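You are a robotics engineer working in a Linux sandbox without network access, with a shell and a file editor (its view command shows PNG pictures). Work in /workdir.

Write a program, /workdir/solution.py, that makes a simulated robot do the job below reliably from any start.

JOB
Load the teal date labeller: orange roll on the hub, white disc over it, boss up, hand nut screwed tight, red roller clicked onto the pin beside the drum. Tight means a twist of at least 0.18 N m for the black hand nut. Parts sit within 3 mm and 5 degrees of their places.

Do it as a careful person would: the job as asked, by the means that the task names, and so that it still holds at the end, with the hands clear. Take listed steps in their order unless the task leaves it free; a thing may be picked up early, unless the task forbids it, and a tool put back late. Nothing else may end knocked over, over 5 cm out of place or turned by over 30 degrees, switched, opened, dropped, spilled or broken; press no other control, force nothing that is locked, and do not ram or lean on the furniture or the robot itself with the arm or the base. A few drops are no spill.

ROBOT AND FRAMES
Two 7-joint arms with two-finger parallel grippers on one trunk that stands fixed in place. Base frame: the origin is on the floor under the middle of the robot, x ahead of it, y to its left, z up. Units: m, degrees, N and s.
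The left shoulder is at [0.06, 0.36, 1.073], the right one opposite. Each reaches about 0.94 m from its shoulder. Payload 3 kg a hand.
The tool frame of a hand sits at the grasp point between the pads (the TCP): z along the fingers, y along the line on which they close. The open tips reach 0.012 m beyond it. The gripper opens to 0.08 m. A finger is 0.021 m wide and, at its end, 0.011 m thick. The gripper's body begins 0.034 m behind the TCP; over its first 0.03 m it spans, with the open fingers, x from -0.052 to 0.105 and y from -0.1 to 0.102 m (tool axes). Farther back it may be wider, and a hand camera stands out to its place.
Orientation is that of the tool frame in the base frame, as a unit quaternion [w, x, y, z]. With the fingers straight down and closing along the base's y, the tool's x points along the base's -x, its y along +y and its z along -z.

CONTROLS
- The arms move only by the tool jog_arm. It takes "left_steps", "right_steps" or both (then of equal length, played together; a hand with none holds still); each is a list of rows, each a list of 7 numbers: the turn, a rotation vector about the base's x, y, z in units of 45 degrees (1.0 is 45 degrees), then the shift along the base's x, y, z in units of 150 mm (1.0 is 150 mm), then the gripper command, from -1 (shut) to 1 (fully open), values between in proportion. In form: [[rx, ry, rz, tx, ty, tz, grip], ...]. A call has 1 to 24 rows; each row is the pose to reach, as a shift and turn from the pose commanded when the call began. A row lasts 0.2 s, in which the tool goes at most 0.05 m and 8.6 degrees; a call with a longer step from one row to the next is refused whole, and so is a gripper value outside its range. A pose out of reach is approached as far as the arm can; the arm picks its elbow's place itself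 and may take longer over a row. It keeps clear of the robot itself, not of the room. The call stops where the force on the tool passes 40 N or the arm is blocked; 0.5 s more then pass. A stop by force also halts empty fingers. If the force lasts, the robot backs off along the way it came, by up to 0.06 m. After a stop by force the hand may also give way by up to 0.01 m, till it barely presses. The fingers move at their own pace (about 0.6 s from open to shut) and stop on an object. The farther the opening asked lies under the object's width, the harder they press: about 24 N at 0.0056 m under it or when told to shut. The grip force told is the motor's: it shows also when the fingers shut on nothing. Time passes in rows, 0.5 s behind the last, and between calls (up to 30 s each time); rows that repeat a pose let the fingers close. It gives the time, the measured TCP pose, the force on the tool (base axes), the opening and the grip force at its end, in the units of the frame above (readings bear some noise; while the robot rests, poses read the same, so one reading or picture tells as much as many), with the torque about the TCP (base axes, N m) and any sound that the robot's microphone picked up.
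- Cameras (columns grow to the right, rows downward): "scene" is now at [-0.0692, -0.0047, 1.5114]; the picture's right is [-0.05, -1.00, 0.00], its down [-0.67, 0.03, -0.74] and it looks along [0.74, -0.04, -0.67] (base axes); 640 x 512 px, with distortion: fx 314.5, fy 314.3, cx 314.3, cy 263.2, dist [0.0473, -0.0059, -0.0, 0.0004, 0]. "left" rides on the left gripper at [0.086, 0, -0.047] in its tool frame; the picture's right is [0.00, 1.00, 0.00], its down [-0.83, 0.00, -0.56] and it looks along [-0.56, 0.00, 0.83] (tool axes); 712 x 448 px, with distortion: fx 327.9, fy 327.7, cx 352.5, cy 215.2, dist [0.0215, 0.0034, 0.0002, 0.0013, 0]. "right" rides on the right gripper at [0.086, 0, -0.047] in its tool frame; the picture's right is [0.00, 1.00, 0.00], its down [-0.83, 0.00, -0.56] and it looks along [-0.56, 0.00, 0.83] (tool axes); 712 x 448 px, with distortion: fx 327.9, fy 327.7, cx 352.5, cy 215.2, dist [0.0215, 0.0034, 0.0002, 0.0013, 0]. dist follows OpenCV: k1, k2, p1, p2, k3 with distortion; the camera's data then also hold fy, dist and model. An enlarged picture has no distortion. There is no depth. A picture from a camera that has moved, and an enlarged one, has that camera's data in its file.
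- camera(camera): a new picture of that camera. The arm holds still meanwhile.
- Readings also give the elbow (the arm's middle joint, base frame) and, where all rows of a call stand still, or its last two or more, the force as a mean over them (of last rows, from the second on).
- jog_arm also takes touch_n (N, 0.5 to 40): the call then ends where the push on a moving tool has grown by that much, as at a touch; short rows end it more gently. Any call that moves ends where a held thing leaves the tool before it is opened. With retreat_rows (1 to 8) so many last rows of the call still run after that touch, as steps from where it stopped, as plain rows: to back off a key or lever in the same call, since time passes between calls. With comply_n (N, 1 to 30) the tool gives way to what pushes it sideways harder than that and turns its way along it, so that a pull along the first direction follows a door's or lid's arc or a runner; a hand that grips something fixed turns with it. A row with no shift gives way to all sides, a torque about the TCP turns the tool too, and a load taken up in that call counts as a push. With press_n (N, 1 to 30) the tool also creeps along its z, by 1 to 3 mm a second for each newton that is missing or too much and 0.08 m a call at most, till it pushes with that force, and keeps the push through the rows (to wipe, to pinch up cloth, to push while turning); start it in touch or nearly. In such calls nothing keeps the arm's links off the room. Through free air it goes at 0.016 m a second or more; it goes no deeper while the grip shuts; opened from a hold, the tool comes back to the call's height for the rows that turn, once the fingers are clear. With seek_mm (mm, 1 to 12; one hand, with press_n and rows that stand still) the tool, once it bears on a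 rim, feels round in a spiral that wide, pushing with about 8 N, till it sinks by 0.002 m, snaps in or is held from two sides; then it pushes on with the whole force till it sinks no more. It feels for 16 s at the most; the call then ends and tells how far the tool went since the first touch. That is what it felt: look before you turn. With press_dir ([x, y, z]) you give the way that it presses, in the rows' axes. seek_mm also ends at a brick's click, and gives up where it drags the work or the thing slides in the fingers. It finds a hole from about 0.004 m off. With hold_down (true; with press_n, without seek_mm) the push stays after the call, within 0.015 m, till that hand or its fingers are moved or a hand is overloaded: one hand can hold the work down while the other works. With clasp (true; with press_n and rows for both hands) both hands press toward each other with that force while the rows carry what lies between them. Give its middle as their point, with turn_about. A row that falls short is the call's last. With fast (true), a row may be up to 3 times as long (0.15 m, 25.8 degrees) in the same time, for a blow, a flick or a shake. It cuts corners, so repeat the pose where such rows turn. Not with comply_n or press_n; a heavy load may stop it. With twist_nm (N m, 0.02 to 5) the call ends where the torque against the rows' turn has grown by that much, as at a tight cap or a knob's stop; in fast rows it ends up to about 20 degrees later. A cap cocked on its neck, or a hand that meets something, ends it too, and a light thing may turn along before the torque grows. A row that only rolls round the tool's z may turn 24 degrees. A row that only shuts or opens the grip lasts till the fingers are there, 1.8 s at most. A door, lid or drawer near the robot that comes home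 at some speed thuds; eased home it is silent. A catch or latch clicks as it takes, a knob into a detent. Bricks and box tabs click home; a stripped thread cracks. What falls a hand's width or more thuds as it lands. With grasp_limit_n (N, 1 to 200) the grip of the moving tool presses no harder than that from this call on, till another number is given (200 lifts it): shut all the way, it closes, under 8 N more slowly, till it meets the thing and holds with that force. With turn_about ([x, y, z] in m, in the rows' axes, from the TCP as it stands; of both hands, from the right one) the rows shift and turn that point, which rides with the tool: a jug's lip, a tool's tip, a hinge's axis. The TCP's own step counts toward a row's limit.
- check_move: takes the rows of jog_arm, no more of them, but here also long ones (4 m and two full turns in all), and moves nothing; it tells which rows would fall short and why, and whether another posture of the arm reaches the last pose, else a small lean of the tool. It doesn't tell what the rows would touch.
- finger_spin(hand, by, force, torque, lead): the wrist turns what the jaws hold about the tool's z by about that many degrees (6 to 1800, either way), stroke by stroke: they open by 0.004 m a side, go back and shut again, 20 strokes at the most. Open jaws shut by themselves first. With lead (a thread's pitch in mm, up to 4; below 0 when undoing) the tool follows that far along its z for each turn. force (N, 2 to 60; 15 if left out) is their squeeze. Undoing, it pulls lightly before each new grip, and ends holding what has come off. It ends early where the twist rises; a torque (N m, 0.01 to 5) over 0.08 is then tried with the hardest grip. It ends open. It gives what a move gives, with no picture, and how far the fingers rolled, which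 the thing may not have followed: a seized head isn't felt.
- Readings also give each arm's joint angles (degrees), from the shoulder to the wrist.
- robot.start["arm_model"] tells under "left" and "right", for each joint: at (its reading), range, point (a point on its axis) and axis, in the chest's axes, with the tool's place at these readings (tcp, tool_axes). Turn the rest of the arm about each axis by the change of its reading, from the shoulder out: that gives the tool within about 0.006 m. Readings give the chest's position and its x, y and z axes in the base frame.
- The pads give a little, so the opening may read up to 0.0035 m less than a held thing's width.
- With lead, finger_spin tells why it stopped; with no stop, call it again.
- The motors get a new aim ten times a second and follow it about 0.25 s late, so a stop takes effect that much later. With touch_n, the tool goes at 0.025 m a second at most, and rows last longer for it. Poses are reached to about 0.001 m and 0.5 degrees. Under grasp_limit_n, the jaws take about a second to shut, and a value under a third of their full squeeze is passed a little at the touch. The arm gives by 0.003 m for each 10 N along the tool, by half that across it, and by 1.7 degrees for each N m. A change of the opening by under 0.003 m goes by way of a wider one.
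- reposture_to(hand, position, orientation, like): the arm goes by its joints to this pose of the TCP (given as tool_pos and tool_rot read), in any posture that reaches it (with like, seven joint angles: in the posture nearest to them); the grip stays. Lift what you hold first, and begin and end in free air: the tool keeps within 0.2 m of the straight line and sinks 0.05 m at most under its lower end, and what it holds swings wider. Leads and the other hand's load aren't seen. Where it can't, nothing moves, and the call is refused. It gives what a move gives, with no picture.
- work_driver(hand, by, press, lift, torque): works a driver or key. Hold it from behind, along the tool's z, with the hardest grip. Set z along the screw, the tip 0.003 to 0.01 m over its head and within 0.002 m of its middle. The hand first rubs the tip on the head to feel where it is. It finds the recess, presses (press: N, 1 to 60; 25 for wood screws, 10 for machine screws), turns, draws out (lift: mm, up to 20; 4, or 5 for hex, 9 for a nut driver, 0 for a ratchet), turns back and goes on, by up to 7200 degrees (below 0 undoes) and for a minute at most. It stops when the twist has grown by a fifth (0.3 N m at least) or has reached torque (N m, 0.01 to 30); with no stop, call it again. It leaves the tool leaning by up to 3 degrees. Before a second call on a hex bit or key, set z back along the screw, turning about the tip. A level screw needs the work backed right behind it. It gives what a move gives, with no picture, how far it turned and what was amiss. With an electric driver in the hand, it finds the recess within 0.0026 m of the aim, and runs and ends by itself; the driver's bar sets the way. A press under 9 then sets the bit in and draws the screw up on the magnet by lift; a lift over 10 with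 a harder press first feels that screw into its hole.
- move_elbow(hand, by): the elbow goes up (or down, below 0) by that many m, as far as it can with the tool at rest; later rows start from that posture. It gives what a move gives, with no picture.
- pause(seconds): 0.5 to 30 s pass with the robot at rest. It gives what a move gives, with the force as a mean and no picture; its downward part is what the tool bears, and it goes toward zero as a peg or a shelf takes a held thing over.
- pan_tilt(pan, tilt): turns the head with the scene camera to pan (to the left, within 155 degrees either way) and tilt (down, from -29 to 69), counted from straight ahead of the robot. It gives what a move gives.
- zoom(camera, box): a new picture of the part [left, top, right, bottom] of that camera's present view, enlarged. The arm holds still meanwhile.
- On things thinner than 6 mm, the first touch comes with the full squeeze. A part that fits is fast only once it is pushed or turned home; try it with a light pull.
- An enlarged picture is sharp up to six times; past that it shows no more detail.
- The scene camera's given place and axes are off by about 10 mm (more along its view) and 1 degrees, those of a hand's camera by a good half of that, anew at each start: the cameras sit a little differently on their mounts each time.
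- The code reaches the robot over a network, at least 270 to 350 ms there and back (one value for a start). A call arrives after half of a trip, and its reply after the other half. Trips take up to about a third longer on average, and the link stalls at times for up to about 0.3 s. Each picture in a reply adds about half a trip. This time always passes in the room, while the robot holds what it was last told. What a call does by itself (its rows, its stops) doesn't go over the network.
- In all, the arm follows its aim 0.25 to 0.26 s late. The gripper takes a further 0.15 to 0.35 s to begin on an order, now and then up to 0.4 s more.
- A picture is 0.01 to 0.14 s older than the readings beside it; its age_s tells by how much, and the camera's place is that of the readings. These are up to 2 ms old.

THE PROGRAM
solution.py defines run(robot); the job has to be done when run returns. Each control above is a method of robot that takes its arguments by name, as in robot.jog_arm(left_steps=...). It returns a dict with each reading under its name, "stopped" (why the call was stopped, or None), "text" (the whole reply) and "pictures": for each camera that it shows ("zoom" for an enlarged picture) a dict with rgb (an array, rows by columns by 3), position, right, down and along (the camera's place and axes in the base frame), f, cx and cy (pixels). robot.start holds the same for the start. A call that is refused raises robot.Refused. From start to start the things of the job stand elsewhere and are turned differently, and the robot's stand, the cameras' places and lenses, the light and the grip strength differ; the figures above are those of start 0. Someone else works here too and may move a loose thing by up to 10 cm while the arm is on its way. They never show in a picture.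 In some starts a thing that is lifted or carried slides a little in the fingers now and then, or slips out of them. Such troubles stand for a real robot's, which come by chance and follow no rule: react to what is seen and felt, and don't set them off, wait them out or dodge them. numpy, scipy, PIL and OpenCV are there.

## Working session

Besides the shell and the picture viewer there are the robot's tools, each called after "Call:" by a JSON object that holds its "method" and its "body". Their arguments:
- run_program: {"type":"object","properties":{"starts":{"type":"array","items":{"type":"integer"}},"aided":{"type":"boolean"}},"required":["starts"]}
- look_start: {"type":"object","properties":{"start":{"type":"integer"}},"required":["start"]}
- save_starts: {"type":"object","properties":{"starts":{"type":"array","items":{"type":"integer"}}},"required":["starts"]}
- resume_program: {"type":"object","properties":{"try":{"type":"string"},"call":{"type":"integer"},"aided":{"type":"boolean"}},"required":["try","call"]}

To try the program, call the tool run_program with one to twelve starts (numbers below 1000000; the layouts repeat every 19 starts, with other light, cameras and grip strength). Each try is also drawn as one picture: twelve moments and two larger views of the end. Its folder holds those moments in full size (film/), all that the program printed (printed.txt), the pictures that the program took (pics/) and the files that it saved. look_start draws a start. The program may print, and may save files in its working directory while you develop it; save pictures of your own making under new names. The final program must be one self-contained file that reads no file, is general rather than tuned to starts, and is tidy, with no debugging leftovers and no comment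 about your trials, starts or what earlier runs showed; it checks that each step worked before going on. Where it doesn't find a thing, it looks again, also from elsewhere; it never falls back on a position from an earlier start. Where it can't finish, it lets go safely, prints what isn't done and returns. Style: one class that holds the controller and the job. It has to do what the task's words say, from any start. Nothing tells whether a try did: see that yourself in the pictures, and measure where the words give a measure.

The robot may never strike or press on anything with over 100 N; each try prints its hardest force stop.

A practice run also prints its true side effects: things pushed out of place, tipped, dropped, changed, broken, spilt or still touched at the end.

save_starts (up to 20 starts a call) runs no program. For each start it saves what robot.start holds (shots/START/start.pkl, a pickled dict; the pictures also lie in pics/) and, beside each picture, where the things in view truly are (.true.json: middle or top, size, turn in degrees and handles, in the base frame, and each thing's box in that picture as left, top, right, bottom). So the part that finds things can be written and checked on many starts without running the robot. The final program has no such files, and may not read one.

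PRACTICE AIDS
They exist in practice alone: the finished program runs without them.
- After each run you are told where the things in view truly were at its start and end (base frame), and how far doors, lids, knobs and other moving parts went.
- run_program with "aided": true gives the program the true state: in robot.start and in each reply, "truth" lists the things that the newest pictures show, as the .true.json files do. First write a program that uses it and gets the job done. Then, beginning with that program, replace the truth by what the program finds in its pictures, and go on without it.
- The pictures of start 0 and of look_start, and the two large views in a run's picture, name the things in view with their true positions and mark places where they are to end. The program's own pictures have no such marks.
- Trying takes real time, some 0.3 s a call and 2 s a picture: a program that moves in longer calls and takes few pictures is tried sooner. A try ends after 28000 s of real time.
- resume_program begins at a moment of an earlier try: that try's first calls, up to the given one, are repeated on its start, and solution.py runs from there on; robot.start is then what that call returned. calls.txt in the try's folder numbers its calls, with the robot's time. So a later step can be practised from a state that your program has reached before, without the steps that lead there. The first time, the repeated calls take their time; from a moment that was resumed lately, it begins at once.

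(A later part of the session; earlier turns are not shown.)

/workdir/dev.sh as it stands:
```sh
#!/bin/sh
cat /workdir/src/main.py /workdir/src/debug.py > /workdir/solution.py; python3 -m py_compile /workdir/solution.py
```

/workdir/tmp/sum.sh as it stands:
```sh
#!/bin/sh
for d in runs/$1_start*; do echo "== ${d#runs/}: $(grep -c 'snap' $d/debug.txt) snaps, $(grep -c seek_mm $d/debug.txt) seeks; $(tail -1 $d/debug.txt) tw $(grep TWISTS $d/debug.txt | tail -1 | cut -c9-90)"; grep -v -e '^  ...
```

Call:
{"method": "run_program", "body": {"starts": [120,121,122,123,124,125,126,127,128,129]}}

```text
start 120: the program ran to its end; ended at 527 s after 265 calls; force stops 0; side effects: none; picture: runs/030_start120/film.png
truly, at the start (base frame, m): date labeller middle [0.644, -0.068, 0.887], turned 86.0 degrees; orange label roll middle [0.568, 0.119, 0.861], turned 34.0 degrees; white guide disc middle [0.764, -0.034, 0.858], turned 71.0 degrees; black hand nut middle [0.548, -0.071, 0.858], turned 170.0 degrees; red ink roller middle [0.776, -0.109, 0.87], turned -10.0 degrees; bench scale tare button middle [0.789, 0.225, 0.869], slid to -0.0 (shut 0.0, open 0.002); scale power switch middle [0.789, 0.338, 0.872], turned to -9.0 degrees (shut -9.0, open 9.0)
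truly, at the end (base frame, m): date labeller middle [0.643, -0.068, 0.887], turned 84.0 degrees; orange label roll middle [0.64, -0.113, 0.885], turned 18.0 degrees; white guide disc middle [0.639, -0.112, 0.904], turned 94.0 degrees; black hand nut middle [0.639, -0.112, 0.921], turned 137.0 degrees; red ink roller middle [0.625, -0.03, 0.894], turned 32.0 degrees
truly, parts that move: bench scale tare button slides from 0 (shut) to 2 (open) mm: -0 at the start, -0 to -0 on the way, -0 at the end; scale power switch turns from -9 (shut) to 9 (open) degrees: -9 at the start, -9 to -9 on the way, -9 at the end; ink pad lid turns from 0 (shut) to 175 (open) degrees: -0 at the start, -0 to -0 on the way, -0 at the end; print key slides from 0 (shut) to 3 (open) mm: -0 at the start, -0 to -0 on the way, -0 at the end
Done: survey the table.
Done: put the roll on the hub.
Done: put the disc over the roll.
Done: put the nut on the stud.
Done: screw the nut tight.
Done: click the roller onto its pin.
Done: clear the hands.
The labeller is loaded.

start 121: the program ran to its end; ended at 520 s after 261 calls; force stops 0; side effects: none; picture: runs/030_start121/film.png
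truly, at the start (base frame, m): date labeller middle [0.641, 0.038, 0.887], turned 103.0 degrees; orange label roll middle [0.611, 0.33, 0.861], turned 52.0 degrees; white guide disc middle [0.744, 0.229, 0.858], turned -142.0 degrees; black hand nut middle [0.582, -0.111, 0.858], turned -107.0 degrees; red ink roller middle [0.508, -0.01, 0.87], turned 147.0 degrees; picking crate middle [0.975, 0.005, 0.935], turned 0.0 degrees; bench scale tare button middle [0.739, 0.375, 0.869], slid to -0.0 (shut 0.0, open 0.002); scale power switch middle [0.739, 0.488, 0.872], turned to -9.0 degrees (shut -9.0, open 9.0)
truly, at the end (base frame, m): date labeller middle [0.641, 0.037, 0.887], turned 104.0 degrees; orange label roll middle [0.652, -0.007, 0.885], turned 26.0 degrees; white guide disc middle [0.651, -0.007, 0.904], turned -141.0 degrees; black hand nut middle [0.652, -0.007, 0.921], turned -121.0 degrees; red ink roller middle [0.612, 0.067, 0.894], turned 147.0 degrees
truly, parts that move: bench scale tare button slides from 0 (shut) to 2 (open) mm: -0 at the start, -0 to -0 on the way, -0 at the end; scale power switch turns from -9 (shut) to 9 (open) degrees: -9 at the start, -9 to -9 on the way, -9 at the end; ink pad lid turns from 0 (shut) to 175 (open) degrees: -0 at the start, -0 to -0 on the way, -0 at the end; print key slides from 0 (shut) to 3 (open) mm: -0 at the start, -0 to -0 on the way, -0 at the end; printer lid latch slides from 0 (shut) to 7 (open) mm: -0 at the start, -0 to -0 on the way, -0 at the end; printer power switch turns from -9 (shut) to 9 (open) degrees: -9 at the start, -9 to -9 on the way, -9 at the end
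Done: survey the table.
Trying to put the roll on the hub: the roll slipped out of the fingers.
Done: put the roll on the hub.
Done: put the disc over the roll.
Done: put the nut on the stud.
Done: screw the nut tight.
Done: click the roller onto its pin.
Done: clear the hands.
The labeller is loaded.

start 122: the program ran to its end; ended at 509 s after 273 calls; force stops 0; side effects: none; picture: runs/030_start122/film.png
truly, at the start (base frame, m): date labeller middle [0.669, -0.026, 0.887], turned -96.0 degrees; orange label roll middle [0.686, 0.144, 0.861], turned -50.0 degrees; white guide disc middle [0.788, 0.051, 0.858], turned -85.0 degrees; black hand nut middle [0.645, -0.169, 0.858], turned 6.0 degrees; red ink roller middle [0.779, -0.047, 0.87], turned -13.0 degrees; bench scale tare button middle [0.839, 0.325, 0.869], slid to -0.0 (shut 0.0, open 0.002)
truly, at the end (base frame, m): date labeller middle [0.669, -0.026, 0.887], turned -96.0 degrees; orange label roll middle [0.673, 0.019, 0.885], turned -63.0 degrees; white guide disc middle [0.673, 0.019, 0.904], turned -92.0 degrees; black hand nut middle [0.673, 0.019, 0.921], turned 73.0 degrees; red ink roller middle [0.687, -0.064, 0.894], turned -12.0 degrees
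truly, parts that move: bench scale tare button slides from 0 (shut) to 2 (open) mm: -0 at the start, -0 to -0 on the way, -0 at the end; ink pad lid turns from 0 (shut) to 175 (open) degrees: -0 at the start, -0 to -0 on the way, -0 at the end; scale power switch turns from -9 (shut) to 9 (open) degrees: -9 at the start, -9 to -9 on the way, -9 at the end
Done: survey the table.
Trying to put the roll on the hub: the roll is no longer where it was.
Done: put the roll on the hub.
Done: put the disc over the roll.
Done: put the nut on the stud.
Done: screw the nut tight.
Done: click the roller onto its pin.
Done: clear the hands.
The labeller is loaded.

start 123: the program ran to its end; ended at 593 s after 300 calls; force stops 0; side effects: none; picture: runs/030_start123/film.png
truly, at the start (base frame, m): date labeller middle [0.66, 0.038, 0.887], turned -165.0 degrees; orange label roll middle [0.637, 0.2, 0.861], turned -48.0 degrees; white guide disc middle [0.739, 0.233, 0.858], turned -142.0 degrees; black hand nut middle [0.571, -0.113, 0.858], turned 84.0 degrees; red ink roller middle [0.797, -0.033, 0.87], turned 33.0 degrees; bench scale tare button middle [0.839, 0.375, 0.869], slid to -0.0 (shut 0.0, open 0.002)
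truly, at the end (base frame, m): date labeller middle [0.661, 0.038, 0.887], turned -165.0 degrees; orange label roll middle [0.704, 0.05, 0.885], turned -64.0 degrees; white guide disc middle [0.705, 0.05, 0.904], turned -157.0 degrees; black hand nut middle [0.704, 0.05, 0.921], turned 80.0 degrees; red ink roller middle [0.631, 0.008, 0.894], turned 27.0 degrees
truly, parts that move: bench scale tare button slides from 0 (shut) to 2 (open) mm: -0 at the start, -0 to -0 on the way, -0 at the end; ink pad lid turns from 0 (shut) to 175 (open) degrees: -0 at the start, -0 to -0 on the way, -0 at the end; scale power switch turns from -9 (shut) to 9 (open) degrees: -9 at the start, -9 to -9 on the way, -9 at the end
Done: survey the table.
Trying to put the roll on the hub: the roll is no longer where it was.
The roll has not gone home; lifting it again.
Done: put the roll on the hub.
Trying to put the disc over the roll: the disc slipped out of the fingers.
Done: put the disc over the roll.
Done: put the nut on the stud.
Done: screw the nut tight.
Done: click the roller onto its pin.
Done: clear the hands.
The labeller is loaded.

start 124: the program ran to its end; ended at 626 s after 261 calls; force stops 0; side effects: none; picture: runs/030_start124/film.png
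truly, at the start (base frame, m): date labeller middle [0.551, -0.069, 0.887], turned -87.0 degrees; orange label roll middle [0.528, 0.103, 0.861], turned -37.0 degrees; white guide disc middle [0.672, -0.036, 0.858], turned 80.0 degrees; black hand nut middle [0.445, -0.057, 0.858], turned 146.0 degrees; red ink roller middle [0.638, -0.257, 0.87], turned 176.0 degrees; bench scale tare button middle [0.689, 0.225, 0.869], slid to -0.0 (shut 0.0, open 0.002); scale power switch middle [0.689, 0.338, 0.872], turned to -9.0 degrees (shut -9.0, open 9.0); bench scale middle [0.775, 0.28, 0.859], turned -90.0 degrees; goods-in card middle [0.755, 0.095, 0.85], turned -87.0 degrees
truly, at the end (base frame, m): date labeller middle [0.551, -0.069, 0.887], turned -87.0 degrees; orange label roll middle [0.549, -0.023, 0.885], turned -47.0 degrees; white guide disc middle [0.549, -0.024, 0.904], turned 24.0 degrees; black hand nut middle [0.549, -0.024, 0.921], turned 145.0 degrees; red ink roller middle [0.575, -0.103, 0.894], turned -167.0 degrees
truly, parts that move: bench scale tare button slides from 0 (shut) to 2 (open) mm: -0 at the start, -0 to -0 on the way, -0 at the end; scale power switch turns from -9 (shut) to 9 (open) degrees: -9 at the start, -9 to -9 on the way, -9 at the end; ink pad lid turns from 0 (shut) to 175 (open) degrees: -0 at the start, -0 to -0 on the way, -0 at the end; print key slides from 0 (shut) to 3 (open) mm: -0 at the start, -0 to -0 on the way, -0 at the end
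Done: survey the table.
Done: put the roll on the hub.
Trying to put the disc over the roll: the hand met something beside the disc.
Done: put the disc over the roll.
Done: put the nut on the stud.
Done: screw the nut tight.
Done: click the roller onto its pin.
Done: clear the hands.
The labeller is loaded.

start 125: the program ran to its end; ended at 484 s after 256 calls; force stops 0; side effects: none; picture: runs/030_start125/film.png
truly, at the start (base frame, m): date labeller middle [0.731, 0.002, 0.887], turned -147.0 degrees; orange label roll middle [0.659, 0.188, 0.861], turned 155.0 degrees; white guide disc middle [0.77, 0.218, 0.858], turned -100.0 degrees; black hand nut middle [0.658, -0.134, 0.858], turned -67.0 degrees; red ink roller middle [0.81, -0.129, 0.87], turned -148.0 degrees
truly, at the end (base frame, m): date labeller middle [0.732, 0.002, 0.887], turned -148.0 degrees; orange label roll middle [0.77, 0.027, 0.885], turned 145.0 degrees; white guide disc middle [0.77, 0.027, 0.904], turned -115.0 degrees; black hand nut middle [0.77, 0.026, 0.921], turned -59.0 degrees; red ink roller middle [0.713, -0.035, 0.894], turned -138.0 degrees
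truly, parts that move: bench scale tare button slides from 0 (shut) to 2 (open) mm: -0 at the start, -0 to -0 on the way, -0 at the end; ink pad lid turns from 0 (shut) to 175 (open) degrees: -0 at the start, -0 to -0 on the way, -0 at the end; scale power switch turns from -9 (shut) to 9 (open) degrees: -9 at the start, -9 to -9 on the way, -9 at the end; print key slides from 0 (shut) to 3 (open) mm: -0 at the start, -0 to -0 on the way, -0 at the end
Done: survey the table.
Done: put the roll on the hub.
Done: put the disc over the roll.
Done: put the nut on the stud.
Done: screw the nut tight.
Done: click the roller onto its pin.
Done: clear the hands.
The labeller is loaded.

start 126: the program ran to its end; ended at 490 s after 266 calls; force stops 0; side effects: none; picture: runs/030_start126/film.png
truly, at the start (base frame, m): date labeller middle [0.716, 0.036, 0.887], turned -108.0 degrees; orange label roll middle [0.635, 0.344, 0.861], turned 152.0 degrees; white guide disc middle [0.724, 0.224, 0.858], turned -70.0 degrees; black hand nut middle [0.662, -0.113, 0.858], turned 58.0 degrees; red ink roller middle [0.719, -0.101, 0.87], turned -116.0 degrees; bench scale tare button middle [0.839, 0.375, 0.869], slid to -0.0 (shut 0.0, open 0.002)
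truly, at the end (base frame, m): date labeller middle [0.653, 0.072, 0.887], turned -110.0 degrees; orange label roll middle [0.668, 0.115, 0.885], turned 126.0 degrees; white guide disc middle [0.668, 0.114, 0.904], turned -99.0 degrees; black hand nut middle [0.668, 0.115, 0.921], turned 59.0 degrees; red ink roller middle [0.661, 0.031, 0.894], turned -104.0 degrees
truly, parts that move: bench scale tare button slides from 0 (shut) to 2 (open) mm: -0 at the start, -0 to -0 on the way, -0 at the end; ink pad lid turns from 0 (shut) to 175 (open) degrees: -0 at the start, -0 to -0 on the way, -0 at the end; scale power switch turns from -9 (shut) to 9 (open) degrees: -9 at the start, -9 to -9 on the way, -9 at the end
Done: survey the table.
Done: put the roll on the hub.
Done: put the disc over the roll.
Done: put the nut on the stud.
Done: screw the nut tight.
Done: click the roller onto its pin.
Done: clear the hands.
The labeller is loaded.

start 127: the program ran to its end; ended at 688 s after 336 calls; force stops 0; side effects: none; picture: runs/030_start127/film.png
truly, at the start (base frame, m): date labeller middle [0.637, -0.047, 0.887], turned -85.0 degrees; orange label roll middle [0.609, 0.122, 0.861], turned 124.0 degrees; white guide disc middle [0.701, 0.179, 0.858], turned 165.0 degrees; black hand nut middle [0.672, -0.209, 0.858], turned 75.0 degrees; red ink roller middle [0.786, -0.202, 0.87], turned 148.0 degrees; bench scale tare button middle [0.789, 0.275, 0.869], slid to -0.0 (shut 0.0, open 0.002); scale power switch middle [0.789, 0.388, 0.872], turned to -9.0 degrees (shut -9.0, open 9.0); goods-in card middle [0.855, 0.145, 0.85], turned -87.0 degrees
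truly, at the end (base frame, m): date labeller middle [0.637, -0.046, 0.887], turned -85.0 degrees; orange label roll middle [0.633, -0.002, 0.885], turned 114.0 degrees; white guide disc middle [0.634, -0.002, 0.904], turned 149.0 degrees; black hand nut middle [0.633, -0.002, 0.921], turned 106.0 degrees; red ink roller middle [0.662, -0.08, 0.894], turned -147.0 degrees
truly, parts that move: bench scale tare button slides from 0 (shut) to 2 (open) mm: -0 at the start, -0 to -0 on the way, -0 at the end; scale power switch turns from -9 (shut) to 9 (open) degrees: -9 at the start, -9 to -9 on the way, -9 at the end; ink pad lid turns from 0 (shut) to 175 (open) degrees: -0 at the start, -0 to -0 on the way, -0 at the end; print key slides from 0 (shut) to 3 (open) mm: -0 at the start, -0 to -0 on the way, -0 at the end; printer lid latch slides from 0 (shut) to 7 (open) mm: -0 at the start, -0 to -0 on the way, -0 at the end
Done: survey the table.
Trying to put the roll on the hub: the roll is no longer where it was.
Done: put the roll on the hub.
Done: put the disc over the roll.
Done: put the nut on the stud.
Done: screw the nut tight.
Trying to click the roller onto its pin: the roller slipped out of the fingers.
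Done: click the roller onto its pin.
Done: clear the hands.
The labeller is loaded.

start 128: the program ran to its end; ended at 477 s after 258 calls; force stops 0; side effects: none; picture: runs/030_start128/film.png
truly, at the start (base frame, m): date labeller middle [0.618, -0.031, 0.887], turned 114.0 degrees; orange label roll middle [0.609, 0.153, 0.861], turned 51.0 degrees; white guide disc middle [0.705, 0.159, 0.858], turned -106.0 degrees; black hand nut middle [0.582, -0.199, 0.858], turned -89.0 degrees; red ink roller middle [0.758, -0.12, 0.87], turned -38.0 degrees; bench scale tare button middle [0.789, 0.275, 0.869], slid to -0.0 (shut 0.0, open 0.002); scale power switch middle [0.789, 0.388, 0.872], turned to -9.0 degrees (shut -9.0, open 9.0); bench scale middle [0.875, 0.33, 0.859], turned -90.0 degrees; goods-in card middle [0.855, 0.145, 0.85], turned -87.0 degrees
truly, at the end (base frame, m): date labeller middle [0.619, -0.032, 0.887], turned 114.0 degrees; orange label roll middle [0.638, -0.072, 0.885], turned 36.0 degrees; white guide disc middle [0.637, -0.072, 0.904], turned -125.0 degrees; black hand nut middle [0.637, -0.073, 0.921], turned -107.0 degrees; red ink roller middle [0.584, -0.008, 0.894], turned -3.0 degrees
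truly, parts that move: bench scale tare button slides from 0 (shut) to 2 (open) mm: -0 at the start, -0 to -0 on the way, -0 at the end; scale power switch turns from -9 (shut) to 9 (open) degrees: -9 at the start, -9 to -9 on the way, -9 at the end; ink pad lid turns from 0 (shut) to 175 (open) degrees: -0 at the start, -0 to -0 on the way, -0 at the end; print key slides from 0 (shut) to 3 (open) mm: -0 at the start, -0 to -0 on the way, -0 at the end; printer power switch turns from -9 (shut) to 9 (open) degrees: -9 at the start, -9 to -9 on the way, -9 at the end; printer lid latch slides from 0 (shut) to 7 (open) mm: -0 at the start, -0 to -0 on the way, -0 at the end
Done: survey the table.
Done: put the roll on the hub.
Done: put the disc over the roll.
Done: put the nut on the stud.
Done: screw the nut tight.
Trying to click the roller onto its pin: the hand met something beside the roller.
Done: click the roller onto its pin.
Done: clear the hands.
The labeller is loaded.

start 129: the program ran to its end; ended at 479 s after 246 calls; force stops 0; side effects: none; picture: runs/030_start129/film.png
truly, at the start (base frame, m): date labeller middle [0.606, -0.152, 0.887], turned -100.0 degrees; orange label roll middle [0.526, 0.072, 0.861], turned 53.0 degrees; white guide disc middle [0.619, 0.062, 0.858], turned 99.0 degrees; black hand nut middle [0.471, -0.146, 0.858], turned 124.0 degrees; red ink roller middle [0.72, -0.25, 0.87], turned 73.0 degrees; bench scale tare button middle [0.739, 0.175, 0.869], slid to -0.0 (shut 0.0, open 0.002); scale power switch middle [0.739, 0.288, 0.872], turned to -9.0 degrees (shut -9.0, open 9.0); bench scale middle [0.825, 0.23, 0.859], turned -90.0 degrees; goods-in card middle [0.805, 0.045, 0.85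], turned -87.0 degrees
truly, at the end (base frame, m): date labeller middle [0.606, -0.152, 0.887], turned -100.0 degrees; orange label roll middle [0.614, -0.108, 0.885], turned 44.0 degrees; white guide disc middle [0.614, -0.108, 0.904], turned 87.0 degrees; black hand nut middle [0.613, -0.108, 0.921], turned 103.0 degrees; red ink roller middle [0.622, -0.191, 0.894], turned 90.0 degrees
truly, parts that move: bench scale tare button slides from 0 (shut) to 2 (open) mm: -0 at the start, -0 to -0 on the way, -0 at the end; scale power switch turns from -9 (shut) to 9 (open) degrees: -9 at the start, -9 to -9 on the way, -9 at the end; ink pad lid turns from 0 (shut) to 175 (open) degrees: -0 at the start, -0 to -0 on the way, -0 at the end; print key slides from 0 (shut) to 3 (open) mm: -0 at the start, -0 to -0 on the way, -0 at the end
Done: survey the table.
Done: put the roll on the hub.
Done: put the disc over the roll.
Done: put the nut on the stud.
Done: screw the nut tight.
Done: click the roller onto its pin.
Done: clear the hands.
The labeller is loaded.
```

```bash
cd /workdir; cat > tmp/pp.py <<'E'
import sys,glob,cv2,numpy as np
d=sys.argv[1]; a,b=int(sys.argv[2]),int(sys.argv[3]); cols=int(sys.argv[4]); w=1600//cols; h=w*448//712
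fs=sorted(glob.glob(f'runs/{d}/pics/*_zoom.png'),key=lambda p:int(p.split('/')[-1].split('_')[0]))
calls=[l.split() for l in open(f'runs/{d}/calls.txt') if 'zoom' in l]
ims=[]
for k in range(a,min(b,len(fs))):
    im=cv2.resize(cv2.imread(fs[k]),(w,h),interpolation=cv2.INTER_AREA); cv2.putText(im,f"#{k} c{calls[k][0]} t{calls[k][1]}",(5,16),0,0.5,(0,0,255),2); ims.append(im)
while len(ims)%cols: ims.append(np.zeros_like(ims[0]))
cv2.imwrite(sys.argv[5] if len(sys.argv)>5 else 'tmp/m.png',np.vstack([np.hstack(ims[i:i+cols]) for i in range(0,len(ims),cols)]))
E
python3 tmp/pp.py 030_start126 0 15 5 tmp/m1.png; python3 tmp/pp.py 030_start124 18 33 5 tmp/m2.png; ls runs/030_start128/pics/*zoom.png | wc -l; python3 tmp/pp.py 030_start128 40 55 5 tmp/m3.png
```

```text
48
```

View /workdir/tmp/m1.png

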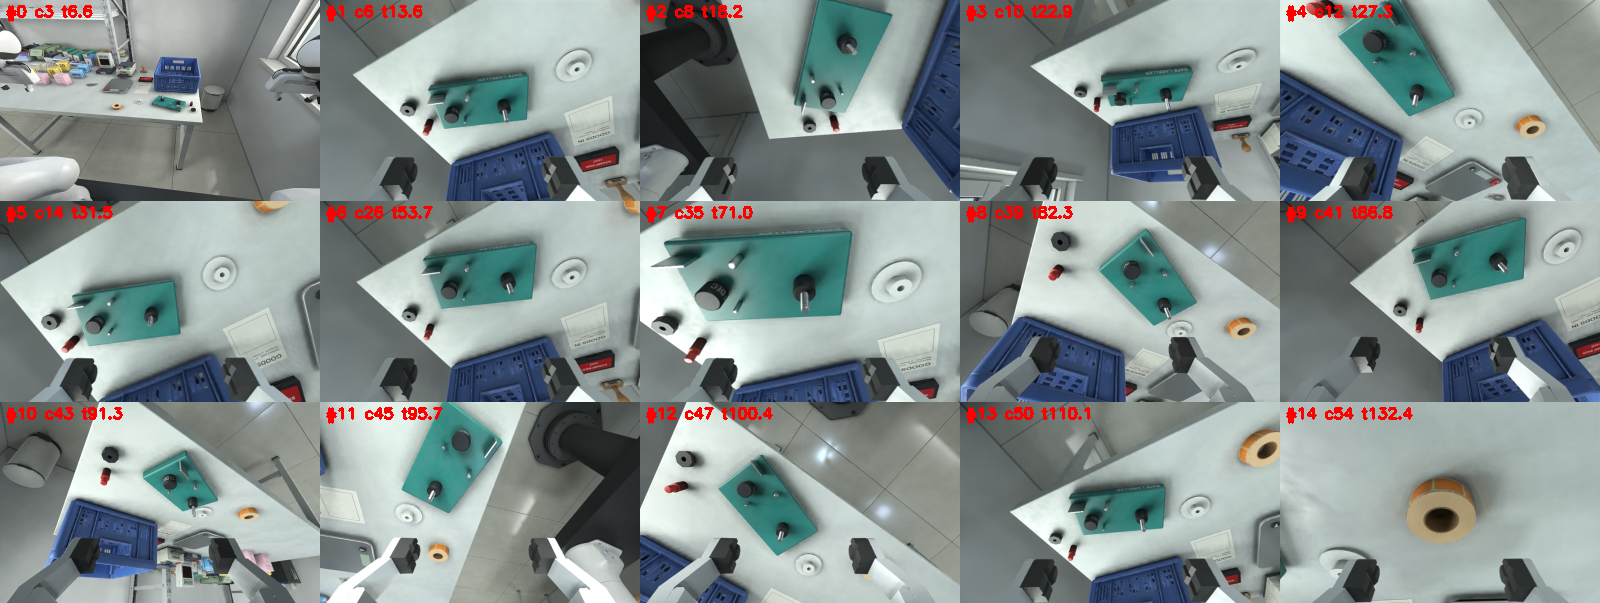

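View /workdir/tmp/m2.png

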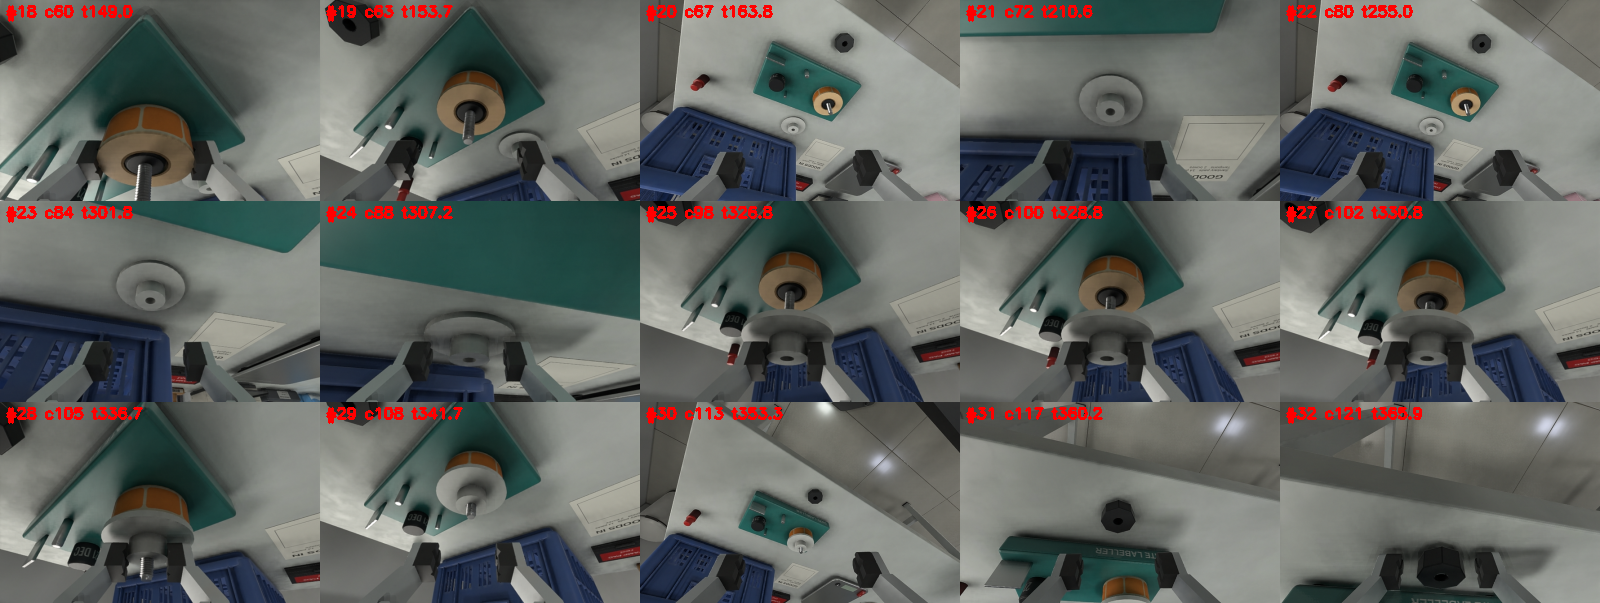

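View /workdir/tmp/m3.png

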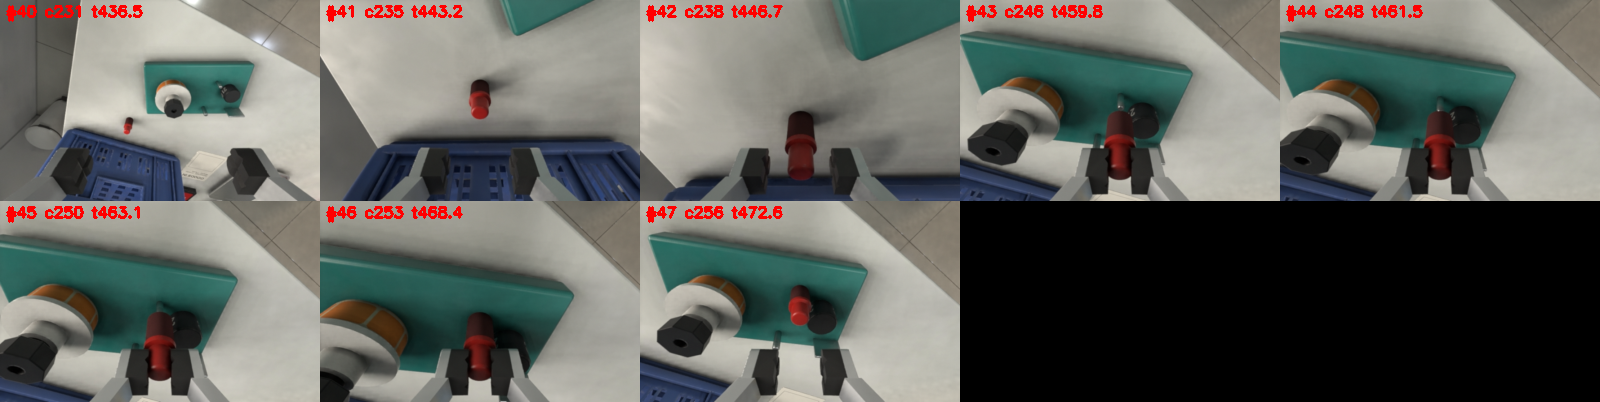

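```bash
cd /workdir; ./dev.sh; grep -n "met something" runs/0*/debug.txt | cut -c1-140
```

```text
runs/024_start8/debug.txt:234:Trying to put the nut on the stud: the fingers met something beside the nut.
runs/024_start8/debug.txt:414:Trying to click the roller onto its pin: the fingers met something beside the roller.
runs/024_start8/debug.txt:442:Trying to click the roller onto its pin: the fingers met something beside the roller.
runs/024_start8/debug.txt:469:Trying to click the roller onto its pin: the fingers met something beside the roller.
runs/024_start8/debug.txt:496:Trying to click the roller onto its pin: the fingers met something beside the roller.
runs/024_start8/debug.txt:524:Trying to click the roller onto its pin: the fingers met something beside the roller.
runs/024_start9/debug.txt:239:Trying to put the nut on the stud: the fingers met something beside the nut.
runs/026_start1/debug.txt:222:Trying to put the nut on the stud: the hand met something beside the nut.
runs/026_start1/debug.txt:256:Trying to put the nut on the stud: the hand met something beside the nut.
```

Call:
{"method": "run_program", "body": {"starts": [124,128], "aided": true}}

```text
start 124: the program ran to its end; ended at 499 s after 247 calls; force stops 0; side effects: none; picture: runs/031_start124/film.png
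truly, at the start (base frame, m): date labeller middle [0.551, -0.069, 0.887], turned -87.0 degrees; orange label roll middle [0.528, 0.103, 0.861], turned -37.0 degrees; white guide disc middle [0.672, -0.036, 0.858], turned 80.0 degrees; black hand nut middle [0.445, -0.057, 0.858], turned 146.0 degrees; red ink roller middle [0.638, -0.257, 0.87], turned 176.0 degrees; bench scale tare button middle [0.689, 0.225, 0.869], slid to -0.0 (shut 0.0, open 0.002); scale power switch middle [0.689, 0.338, 0.872], turned to -9.0 degrees (shut -9.0, open 9.0); bench scale middle [0.775, 0.28, 0.859], turned -90.0 degrees; goods-in card middle [0.755, 0.095, 0.85], turned -87.0 degrees
truly, at the end (base frame, m): date labeller middle [0.551, -0.069, 0.887], turned -87.0 degrees; orange label roll middle [0.549, -0.024, 0.885], turned -47.0 degrees; white guide disc middle [0.549, -0.024, 0.904], turned 111.0 degrees; black hand nut middle [0.549, -0.024, 0.921], turned 153.0 degrees; red ink roller middle [0.575, -0.104, 0.894], turned -167.0 degrees
truly, parts that move: bench scale tare button slides from 0 (shut) to 2 (open) mm: -0 at the start, -0 to -0 on the way, -0 at the end; scale power switch turns from -9 (shut) to 9 (open) degrees: -9 at the start, -9 to -9 on the way, -9 at the end; ink pad lid turns from 0 (shut) to 175 (open) degrees: -0 at the start, -0 to -0 on the way, -0 at the end; print key slides from 0 (shut) to 3 (open) mm: -0 at the start, -0 to -0 on the way, -0 at the end
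The labeller is loaded.

start 128: the program ran to its end; ended at 534 s after 304 calls; force stops 0; side effects: none; picture: runs/031_start128/film.png
truly, at the start (base frame, m): date labeller middle [0.618, -0.031, 0.887], turned 114.0 degrees; orange label roll middle [0.609, 0.153, 0.861], turned 51.0 degrees; white guide disc middle [0.705, 0.159, 0.858], turned -106.0 degrees; black hand nut middle [0.582, -0.199, 0.858], turned -89.0 degrees; red ink roller middle [0.758, -0.12, 0.87], turned -38.0 degrees; bench scale tare button middle [0.789, 0.275, 0.869], slid to -0.0 (shut 0.0, open 0.002); scale power switch middle [0.789, 0.388, 0.872], turned to -9.0 degrees (shut -9.0, open 9.0); bench scale middle [0.875, 0.33, 0.859], turned -90.0 degrees; goods-in card middle [0.855, 0.145, 0.85], turned -87.0 degrees
truly, at the end (base frame, m): date labeller middle [0.696, 0.005, 0.887], turned 117.0 degrees; orange label roll middle [0.716, -0.036, 0.885], turned 41.0 degrees; white guide disc middle [0.717, -0.035, 0.904], turned -179.0 degrees; black hand nut middle [0.717, -0.035, 0.921], turned -106.0 degrees; red ink roller middle [0.66, 0.027, 0.894], turned 6.0 degrees
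truly, parts that move: bench scale tare button slides from 0 (shut) to 2 (open) mm: -0 at the start, -0 to -0 on the way, -0 at the end; scale power switch turns from -9 (shut) to 9 (open) degrees: -9 at the start, -9 to -9 on the way, -9 at the end; ink pad lid turns from 0 (shut) to 175 (open) degrees: -0 at the start, -0 to -0 on the way, -0 at the end; print key slides from 0 (shut) to 3 (open) mm: -0 at the start, -0 to -0 on the way, -0 at the end; printer power switch turns from -9 (shut) to 9 (open) degrees: -9 at the start, -9 to -9 on the way, -9 at the end; printer lid latch slides from 0 (shut) to 7 (open) mm: -0 at the start, -0 to -0 on the way, -0 at the end
The labeller is loaded.
```

```bash
cd /workdir; cp src/main.py solution.py; tmp/sum.sh 031; sed -n 1,45p runs/031_start128/debug.txt | cut -c1-230; grep -n "PLAN\|Trying\|NARROW\|UNWIND" runs/031_start12[48]/debug.txt | cut -c1-200
```

```text
== 031_start124: 1 snaps, 0 seeks; real 736 cpu 52 calls 247 sim 498.6 tw  [0.12, 0.16, 0.26, 0.34]
== 031_start128: 1 snaps, 0 seeks; real 809 cpu 52 calls 304 sim 533.5 tw  [0.01, 0.27, 0.24, 0.58]
   c1 t2.7 l n10  at [ 348.7  562.2 1200.2] yaw -0 err [-1.3  2.2  0.2] 0.3 F[-0.1, -0.3, 0.2] T[0.05, 0.0, 0.02] gap 0.0798 0.0  
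   c2 t4.8 r n6  at [ 399.8 -370.3 1197.8] yaw 0 err [-0.2 -0.3 -2.2] 0.2 F[0.2, 0.0, -0.2] T[0.02, 0.01, -0.04] gap 0.08 0.1  
  LOOK 0 c3 scene find_from_head
   c4 t8.0 r n9  at [ 552.3  -72.3 1070.7] yaw 30 err [-0.1  1.5  0.7] 0.2 F[0.9, -0.2, 0.5] T[-0.01, -0.06, 0.0] gap 0.08 0.0  
  LOOK 1 c5 right look_from_above
   c6 t11.8 r n10  at [ 559.3  -67.3 1070.9] yaw -40 err [ 0.4 -0.3  0.9] 0.5 F[-0.5, -0.9, -0.8] T[0.04, 0.0, 0.0] gap 0.08 0.1  
  LOOK 2 c7 right look_from_above
   c8 t16.3 r n13  at [ 483.2 -177.4 1070.4] yaw 31 err [ 1.  -2.6  0.4] 0.4 F[-0.4, -0.5, -0.5] T[0.02, 0.02, 0.03] gap 0.08 0.0  
  LOOK 3 c9 right look_from_above
   c10 t20.7 r n13  at [ 554.2  -63.2 1071.5] yaw 101 err [-1.8  1.3  1.5] 0.4 F[-0.6, -0.5, -0.1] T[-0.02, 0.03, -0.02] gap 0.08 0.1  
  LOOK 4 c11 right look_from_above
   c12 t24.8 r n12  at [ 561.7   -0.2 1068.7] yaw 30 err [-1.6  0.7 -1.3] 0.3 F[-0.2, 0.6, -0.2] T[0.03, -0.02, 0.03] gap 0.08 0.1  
  LOOK 5 c13 right look_from_above
  fit labeller [calibrate] [618.9 -30.  849.2] yaw 114.5 slant 0.0 share 0.89 moved [ 4.7  2.5 -0.8] truth [0.618, -0.031, 0.887] yaw 114.0 tilt 0 [0.85, 0.924]
  table 0.8492
  fit crate walls [map_crate] [1029.1  -87.9  849.2] yaw 1.2 slant 0.0 share 0.65 moved [-12.8   0.3   0. ] 
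   c14 t28.8 r n2  at [ 561.3   -0.5 1068.8] yaw 30 err [-1.  -0.5 -0.1] 0.5 F[0.2, -1.0, -1.0] T[0.03, -0.02, 0.02] gap 0.0002 34.2  
   c15 t30.2 r n3  at [ 639.7  -76.5 1069. ] yaw 27 err [-0.3 -0.6  0.2] 0.3 F[-0.7, 1.1, 0.1] T[-0.06, -0.04, 0.0] gap 0.0002 34.5  
   c16 t31.8 r n3  at [641.8 -76.  955.6] yaw 27 err [ 1.8 -0.1  0.4] 0.5 F[-0.3, 0.4, 0.8] T[0.02, 0.03, 0.01] gap 0.0002 33.9  
   c17 t33.0 r n2  at [639.  -75.8 942.3] yaw 27 err [-1.   0.1 -0.9] 0.2 F[-0.4, -0.2, 1.1] T[-0.02, 0.01, -0.03] gap 0.0002 33.6  
   c18 t34.0 r n1  at [640.3 -76.1 943.6] yaw 27 err [ 0.3 -0.2  0.4] 0.2 F[-0.2, -0.3, -0.1] T[0.01, -0.03, -0.02] gap 0.0002 34.1  
   c19 t37.8 r n15 {'touch_n': 2} at [639.6 -75.7 929.1] yaw 27 err [-0.4  0.2 -0.1] 0.2 F[0.3, -0.5, 0.1] T[-0.02, 0.02, 0.01] gap 0.0002 34.8  
   c20 t39.5 r n4  at [640.6 -76.1 979.1] yaw 27 err [ 1.  -0.4 -0. ] 0.0 F[0.2, -0.1, 0.3] T[0.01, 0.05, 0.01] gap 0.0002 34.1  
   c21 t41.3 r n2  at [640.9 -76.1 978.8] yaw 26 err [ 0.3  0.  -0.3] 0.5 F[0.1, -0.5, 0.6] T[0.02, -0.02, -0.02] gap 0.08 0.2  
   c22 t42.7 r n3  at [ 639.8  -76.2 1069.9] yaw 26 err [-1.1 -0.1  0.7] 0.2 F[-1.3, 0.0, -0.6] T[-0.02, -0.05, -0.03] gap 0.08 0.0  
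   c23 t44.5 r n4  at [ 514.8  -90.1 1067.7] yaw 30 err [-0.8  0.9 -1.5] 0.2 F[0.9, 1.1, 0.5] T[-0.06, 0.04, 0.01] gap 0.08 0.1  
  LOOK 6 c24 right look_from_above
  fit labeller [follow_labeller] [619.  -30.3 849.2] yaw 114.5 slant 0.0 share 0.04 moved [ 0.1 -0.3  0. ] truth [0.696, 0.005, 0.887] yaw 117.0 tilt 0 [0.85, 0.924]
  fit labeller [follow_labeller] [697.9   8.4 849.2] yaw 117.7 slant 0.0 share 0.87 moved [0. 0. 0.] truth [0.696, 0.005, 0.887] yaw 117.0 tilt 0 [0.85, 0.924]
  find roll [608.6 155.9 849.2] yaw -0.0 slant 0.0 truth [0.609, 0.153, 0.861] yaw 51.0 tilt 0 [0.85, 0.872]
  find disc [705.  162.4 849.2] yaw -0.0 slant 0.0 truth [0.705, 0.159, 0.858] yaw -106.0 tilt 0 [0.85, 0.866]
  find nut [ 584.8 -197.9  849.1] yaw -0.9 slant 0.0 truth [0.582, -0.199, 0.858] yaw -89.0 tilt 0 [0.85, 0.867]
  find roller [ 762.1 -117.5  849.2] yaw -0.0 slant 0.0 truth [0.758, -0.12, 0.87] yaw -38.0 tilt 0 [0.85, 0.89]
   c25 t52.0 r n2  at [ 515.2  -90.4 1067.3] yaw 30 err [-0.2 -0.4 -0.1] 0.0 F[0.0, 0.3, -0.2] T[0.0, -0.01, -0.01] gap 0.0001 33.7  
   c26 t54.1 r n6  at [ 721.4  -37.1 1068.8] yaw 26 err [ 0.1 -0.7  1.5] 0.1 F[0.1, 0.7, 0.4] T[0.01, 0.01, 0.04] gap 0.0001 33.7  
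   c27 t55.5 r n3  at [721.4 -36.1 955.1] yaw 26 err [ 0.1  0.3 -0.1] 0.2 F[0.4, -0.9, 0.0] T[0.01, -0.06, -0.01] gap 0.0001 34.0  
   c28 t56.5 r n1  at [721.7 -36.1 943.8] yaw 26 err [0.4 0.3 0.6] 0.2 F[-0.3, 0.8, -0.2] T[-0.01, -0.01, 0.01] gap 0.0001 34.0  
   c29 t59.3 r n15 {'touch_n': 2} at [721.3 -35.9 936.5] yaw 26 err [0.  0.5 7.3] 0.3 F[-0.1, 0.5, 0.1] T[-0.01, 0.01, 0.04] gap 0.0001 33.8 stopped in row 10 (right hand): the force on the tool changed by as mu 
   c30 t60.9 r n4  at [721.9 -35.8 986. ] yaw 26 err [ 0.6  0.1 -0.5] 0.1 F[-0.1, -0.1, -1.0] T[-0.03, 0.01, -0.04] gap 0.0001 33.9  
   c31 t62.8 r n2  at [721.7 -36.5 986.2] yaw 26 err [-0.2 -0.7  0.2] 0.2 F[-0.4, 0.0, 0.1] T[0.01, 0.0, -0.02] gap 0.0801 0.0  
  LOOK 7 c32 right feel_table_height
  fit labeller [follow_labeller] [696.2   5.3 849.2] yaw 117.6 slant 0.0 share 0.88 moved [-1.7 -3.1  0. ] truth [0.696, 0.005, 0.887] yaw 117.0 tilt 0 [0.85, 0.924]
  felt table 0.8505
  fit labeller [calibrate] [619.1 -30.3 850.5] yaw 114.2 slant 0.0 share 0.89 moved [4.9 2.2 0. ] truth [0.696, 0.005, 0.887] yaw 117.0 tilt 0 [0.85, 0.924]
  table 0.8505
runs/031_start124/debug.txt:52:  PLAN roll right lean 0 yaw 45 direct cost 2.0 26.3s
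runs/031_start124/debug.txt:103:  PLAN disc right lean 0 yaw 3 direct cost 3.4 3.4s
runs/031_start124/debug.txt:105:  NARROW 3.7
runs/031_start124/debug.txt:118:  NARROW 2.9
runs/031_start124/debug.txt:147:  PLAN nut right lean 0 yaw 13 direct cost 0.2 0.3s
runs/031_start124/debug.txt:221:  PLAN roller right lean 0 yaw 10 direct cost 0.0 0.1s
runs/031_start128/debug.txt:68:  PLAN roll left lean 0 yaw -20 direct cost 2.0 21.6s
runs/031_start128/debug.txt:122:  PLAN disc left lean 0 yaw 43 direct cost 0.8 1.0s
runs/031_start128/debug.txt:172:  PLAN nut right lean 0 yaw 17 direct cost 0.0 0.1s
runs/031_start128/debug.txt:261:  PLAN roller right lean 0 yaw -11 direct cost 0.9 0.6s
```

```bash
cd /workdir; python3 tmp/pp.py 030_start128 34 43 3 tmp/m3.png; sed -n 215,240p runs/030_start128/calls.txt | paste - - - -;  sed -n 66,86p runs/030_start124/calls.txt | paste - - - -; ls runs/030_start124/film runs/030_start128/film; grep -c "n1 {'touch_n': 4}" runs/02[5679]*/debug.txt | head -0; grep -h "n1 {'touch_n': 4}.*stopped" runs/0[23]*/debug.txt | cut -c1-200
```

```text
215 415.0 s jog_arm	216 415.3 s zoom	217 417.3 s jog_arm	218 418.7 s jog_arm
219 419.9 s jog_arm	220 420.2 s zoom	221 422.9 s jog_arm	222 424.8 s jog_arm
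223 426.4 s jog_arm	224 426.7 s zoom	225 428.4 s jog_arm	226 429.6 s jog_arm
227 431.2 s jog_arm	228 432.8 s jog_arm	229 434.2 s jog_arm	230 436.2 s jog_arm
231 436.5 s zoom	232 439.4 s jog_arm	233 441.2 s jog_arm	234 442.9 s jog_arm
235 443.2 s zoom	236 444.8 s jog_arm	237 446.4 s jog_arm	238 446.7 s zoom
239 448.7 s jog_arm	240 449.7 s jog_arm		
66 163.4 s jog_arm	67 163.8 s zoom	68 171.8 s jog_arm	69 174.5 s jog_arm
70 203.1 s jog_arm	71 210.1 s jog_arm	72 210.6 s zoom	73 212.5 s jog_arm
74 213.6 s jog_arm	75 215.1 s jog_arm	76 216.9 s jog_arm	77 223.5 s jog_arm
78 251.9 s jog_arm	79 254.6 s jog_arm	80 255.0 s zoom	81 265.7 s jog_arm
82 294.4 s jog_arm	83 301.4 s jog_arm	84 301.8 s zoom	85 303.8 s jog_arm
86 305.0 s jog_arm			
runs/030_start124/film:
00_0s.png
01_18s.png
02_45s.png
03_67s.png
04_127s.png
05_152s.png
06_215s.png
07_295s.png
08_368s.png
09_434s.png
10_544s.png
11_626s.png

runs/030_start128/film:
00_0s.png
01_23s.png
02_53s.png
03_77s.png
04_125s.png
05_151s.png
06_190s.png
07_226s.png
08_283s.png
09_333s.png
10_415s.png
11_477s.png
   c161 t298.3 l n1 {'touch_n': 4} at [768.9  29.8 941.6] yaw 75 err [-1.9 -2.5  4. ] 1.0 F[0.7, -1.0, 0.1] T[0.03, -0.01, 0.02] gap 0.0303 22.3 stopped in row 1 (left hand): the force on the tool cha
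   c172 t317.6 l n1 {'touch_n': 4} at [770.1  30.  942. ] yaw 70 err [-0.9 -2.2  4.4] 0.3 F[-0.7, 0.3, 0.7] T[0.0, -0.01, 0.0] gap 0.0303 22.4 stopped in row 1 (left hand): the force on the tool chang
   c306 t557.3 l n1 {'touch_n': 4} at [618.8  96.1 869.6] yaw 40 err [0.6 1.5 2.1] 0.4 F[-0.2, 0.0, 0.7] T[-0.03, 0.0, 0.05] gap 0.0353 0.2 stopped in row 1 (left hand): the force on the tool changed 
   c139 t250.3 r n1 {'touch_n': 4} at [766.1 -80.3 878.3] yaw 47 err [-0.4  0.   8.8] 0.3 F[0.1, -0.7, -0.2] T[-0.01, 0.01, 0.0] gap 0.0519 0.1 stopped in row 1 (right hand): the force on the tool cha
   c323 t617.6 l n1 {'touch_n': 4} at [593.9 159.2 873.9] yaw -7 err [-0.1 -0.1  6.3] 0.3 F[0.3, -0.3, 0.2] T[-0.02, 0.01, 0.02] gap 0.0362 0.0 stopped in row 1 (left hand): the force on the tool chan
   c340 t653.2 l n1 {'touch_n': 4} at [594.5 159.2 873.4] yaw -7 err [ 0.2 -0.2  5.9] 0.6 F[-0.8, 0.0, -0.9] T[0.02, -0.02, -0.01] gap 0.0361 0.0 stopped in row 1 (left hand): the force on the tool ch
   c356 t687.8 l n1 {'touch_n': 4} at [595.5 158.8 874.7] yaw -7 err [ 1.3 -0.7  7.2] 0.3 F[-0.6, -0.4, 0.6] T[-0.01, 0.01, 0.0] gap 0.0367 0.0 stopped in row 1 (left hand): the force on the tool chan
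   c372 t722.7 l n1 {'touch_n': 4} at [594.4 159.4 874.2] yaw -7 err [-0.1  0.1  6.7] 0.2 F[0.0, 0.1, 0.3] T[-0.03, -0.04, 0.0] gap 0.0364 0.2 stopped in row 1 (left hand): the force on the tool chang
   c389 t759.5 l n1 {'touch_n': 4} at [594.5 158.7 874. ] yaw -7 err [ 0.2 -0.7  6.5] 0.5 F[-0.6, 0.2, 0.6] T[-0.03, -0.02, -0.01] gap 0.0361 0.1 stopped in row 1 (left hand): the force on the tool ch
   c148 t292.5 r n1 {'touch_n': 4} at [599.6 164.9 871.3] yaw 49 err [0.2 0.2 4. ] 0.4 F[-0.3, 0.0, 0.3] T[0.0, -0.02, 0.01] gap 0.052 0.1 stopped in row 1 (right hand): the force on the tool changed 
   c144 t330.5 r n1 {'touch_n': 4} at [ 592.5 -121.4  901.8] yaw 130 err [-0.8  0.5  7.4] 0.1 F[-0.7, 1.4, 0.8] T[-0.01, 0.04, -0.04] gap 0.0526 0.0 stopped in row 1 (right hand): the force on the too
   c164 t420.9 r n1 {'touch_n': 4} at [ 593.7 -122.6  901.7] yaw 130 err [ 0.4 -0.5  7.3] 0.2 F[-0.6, 1.5, 0.0] T[-0.02, -0.02, 0.0] gap 0.0528 0.1 stopped in row 1 (right hand): the force on the tool
```

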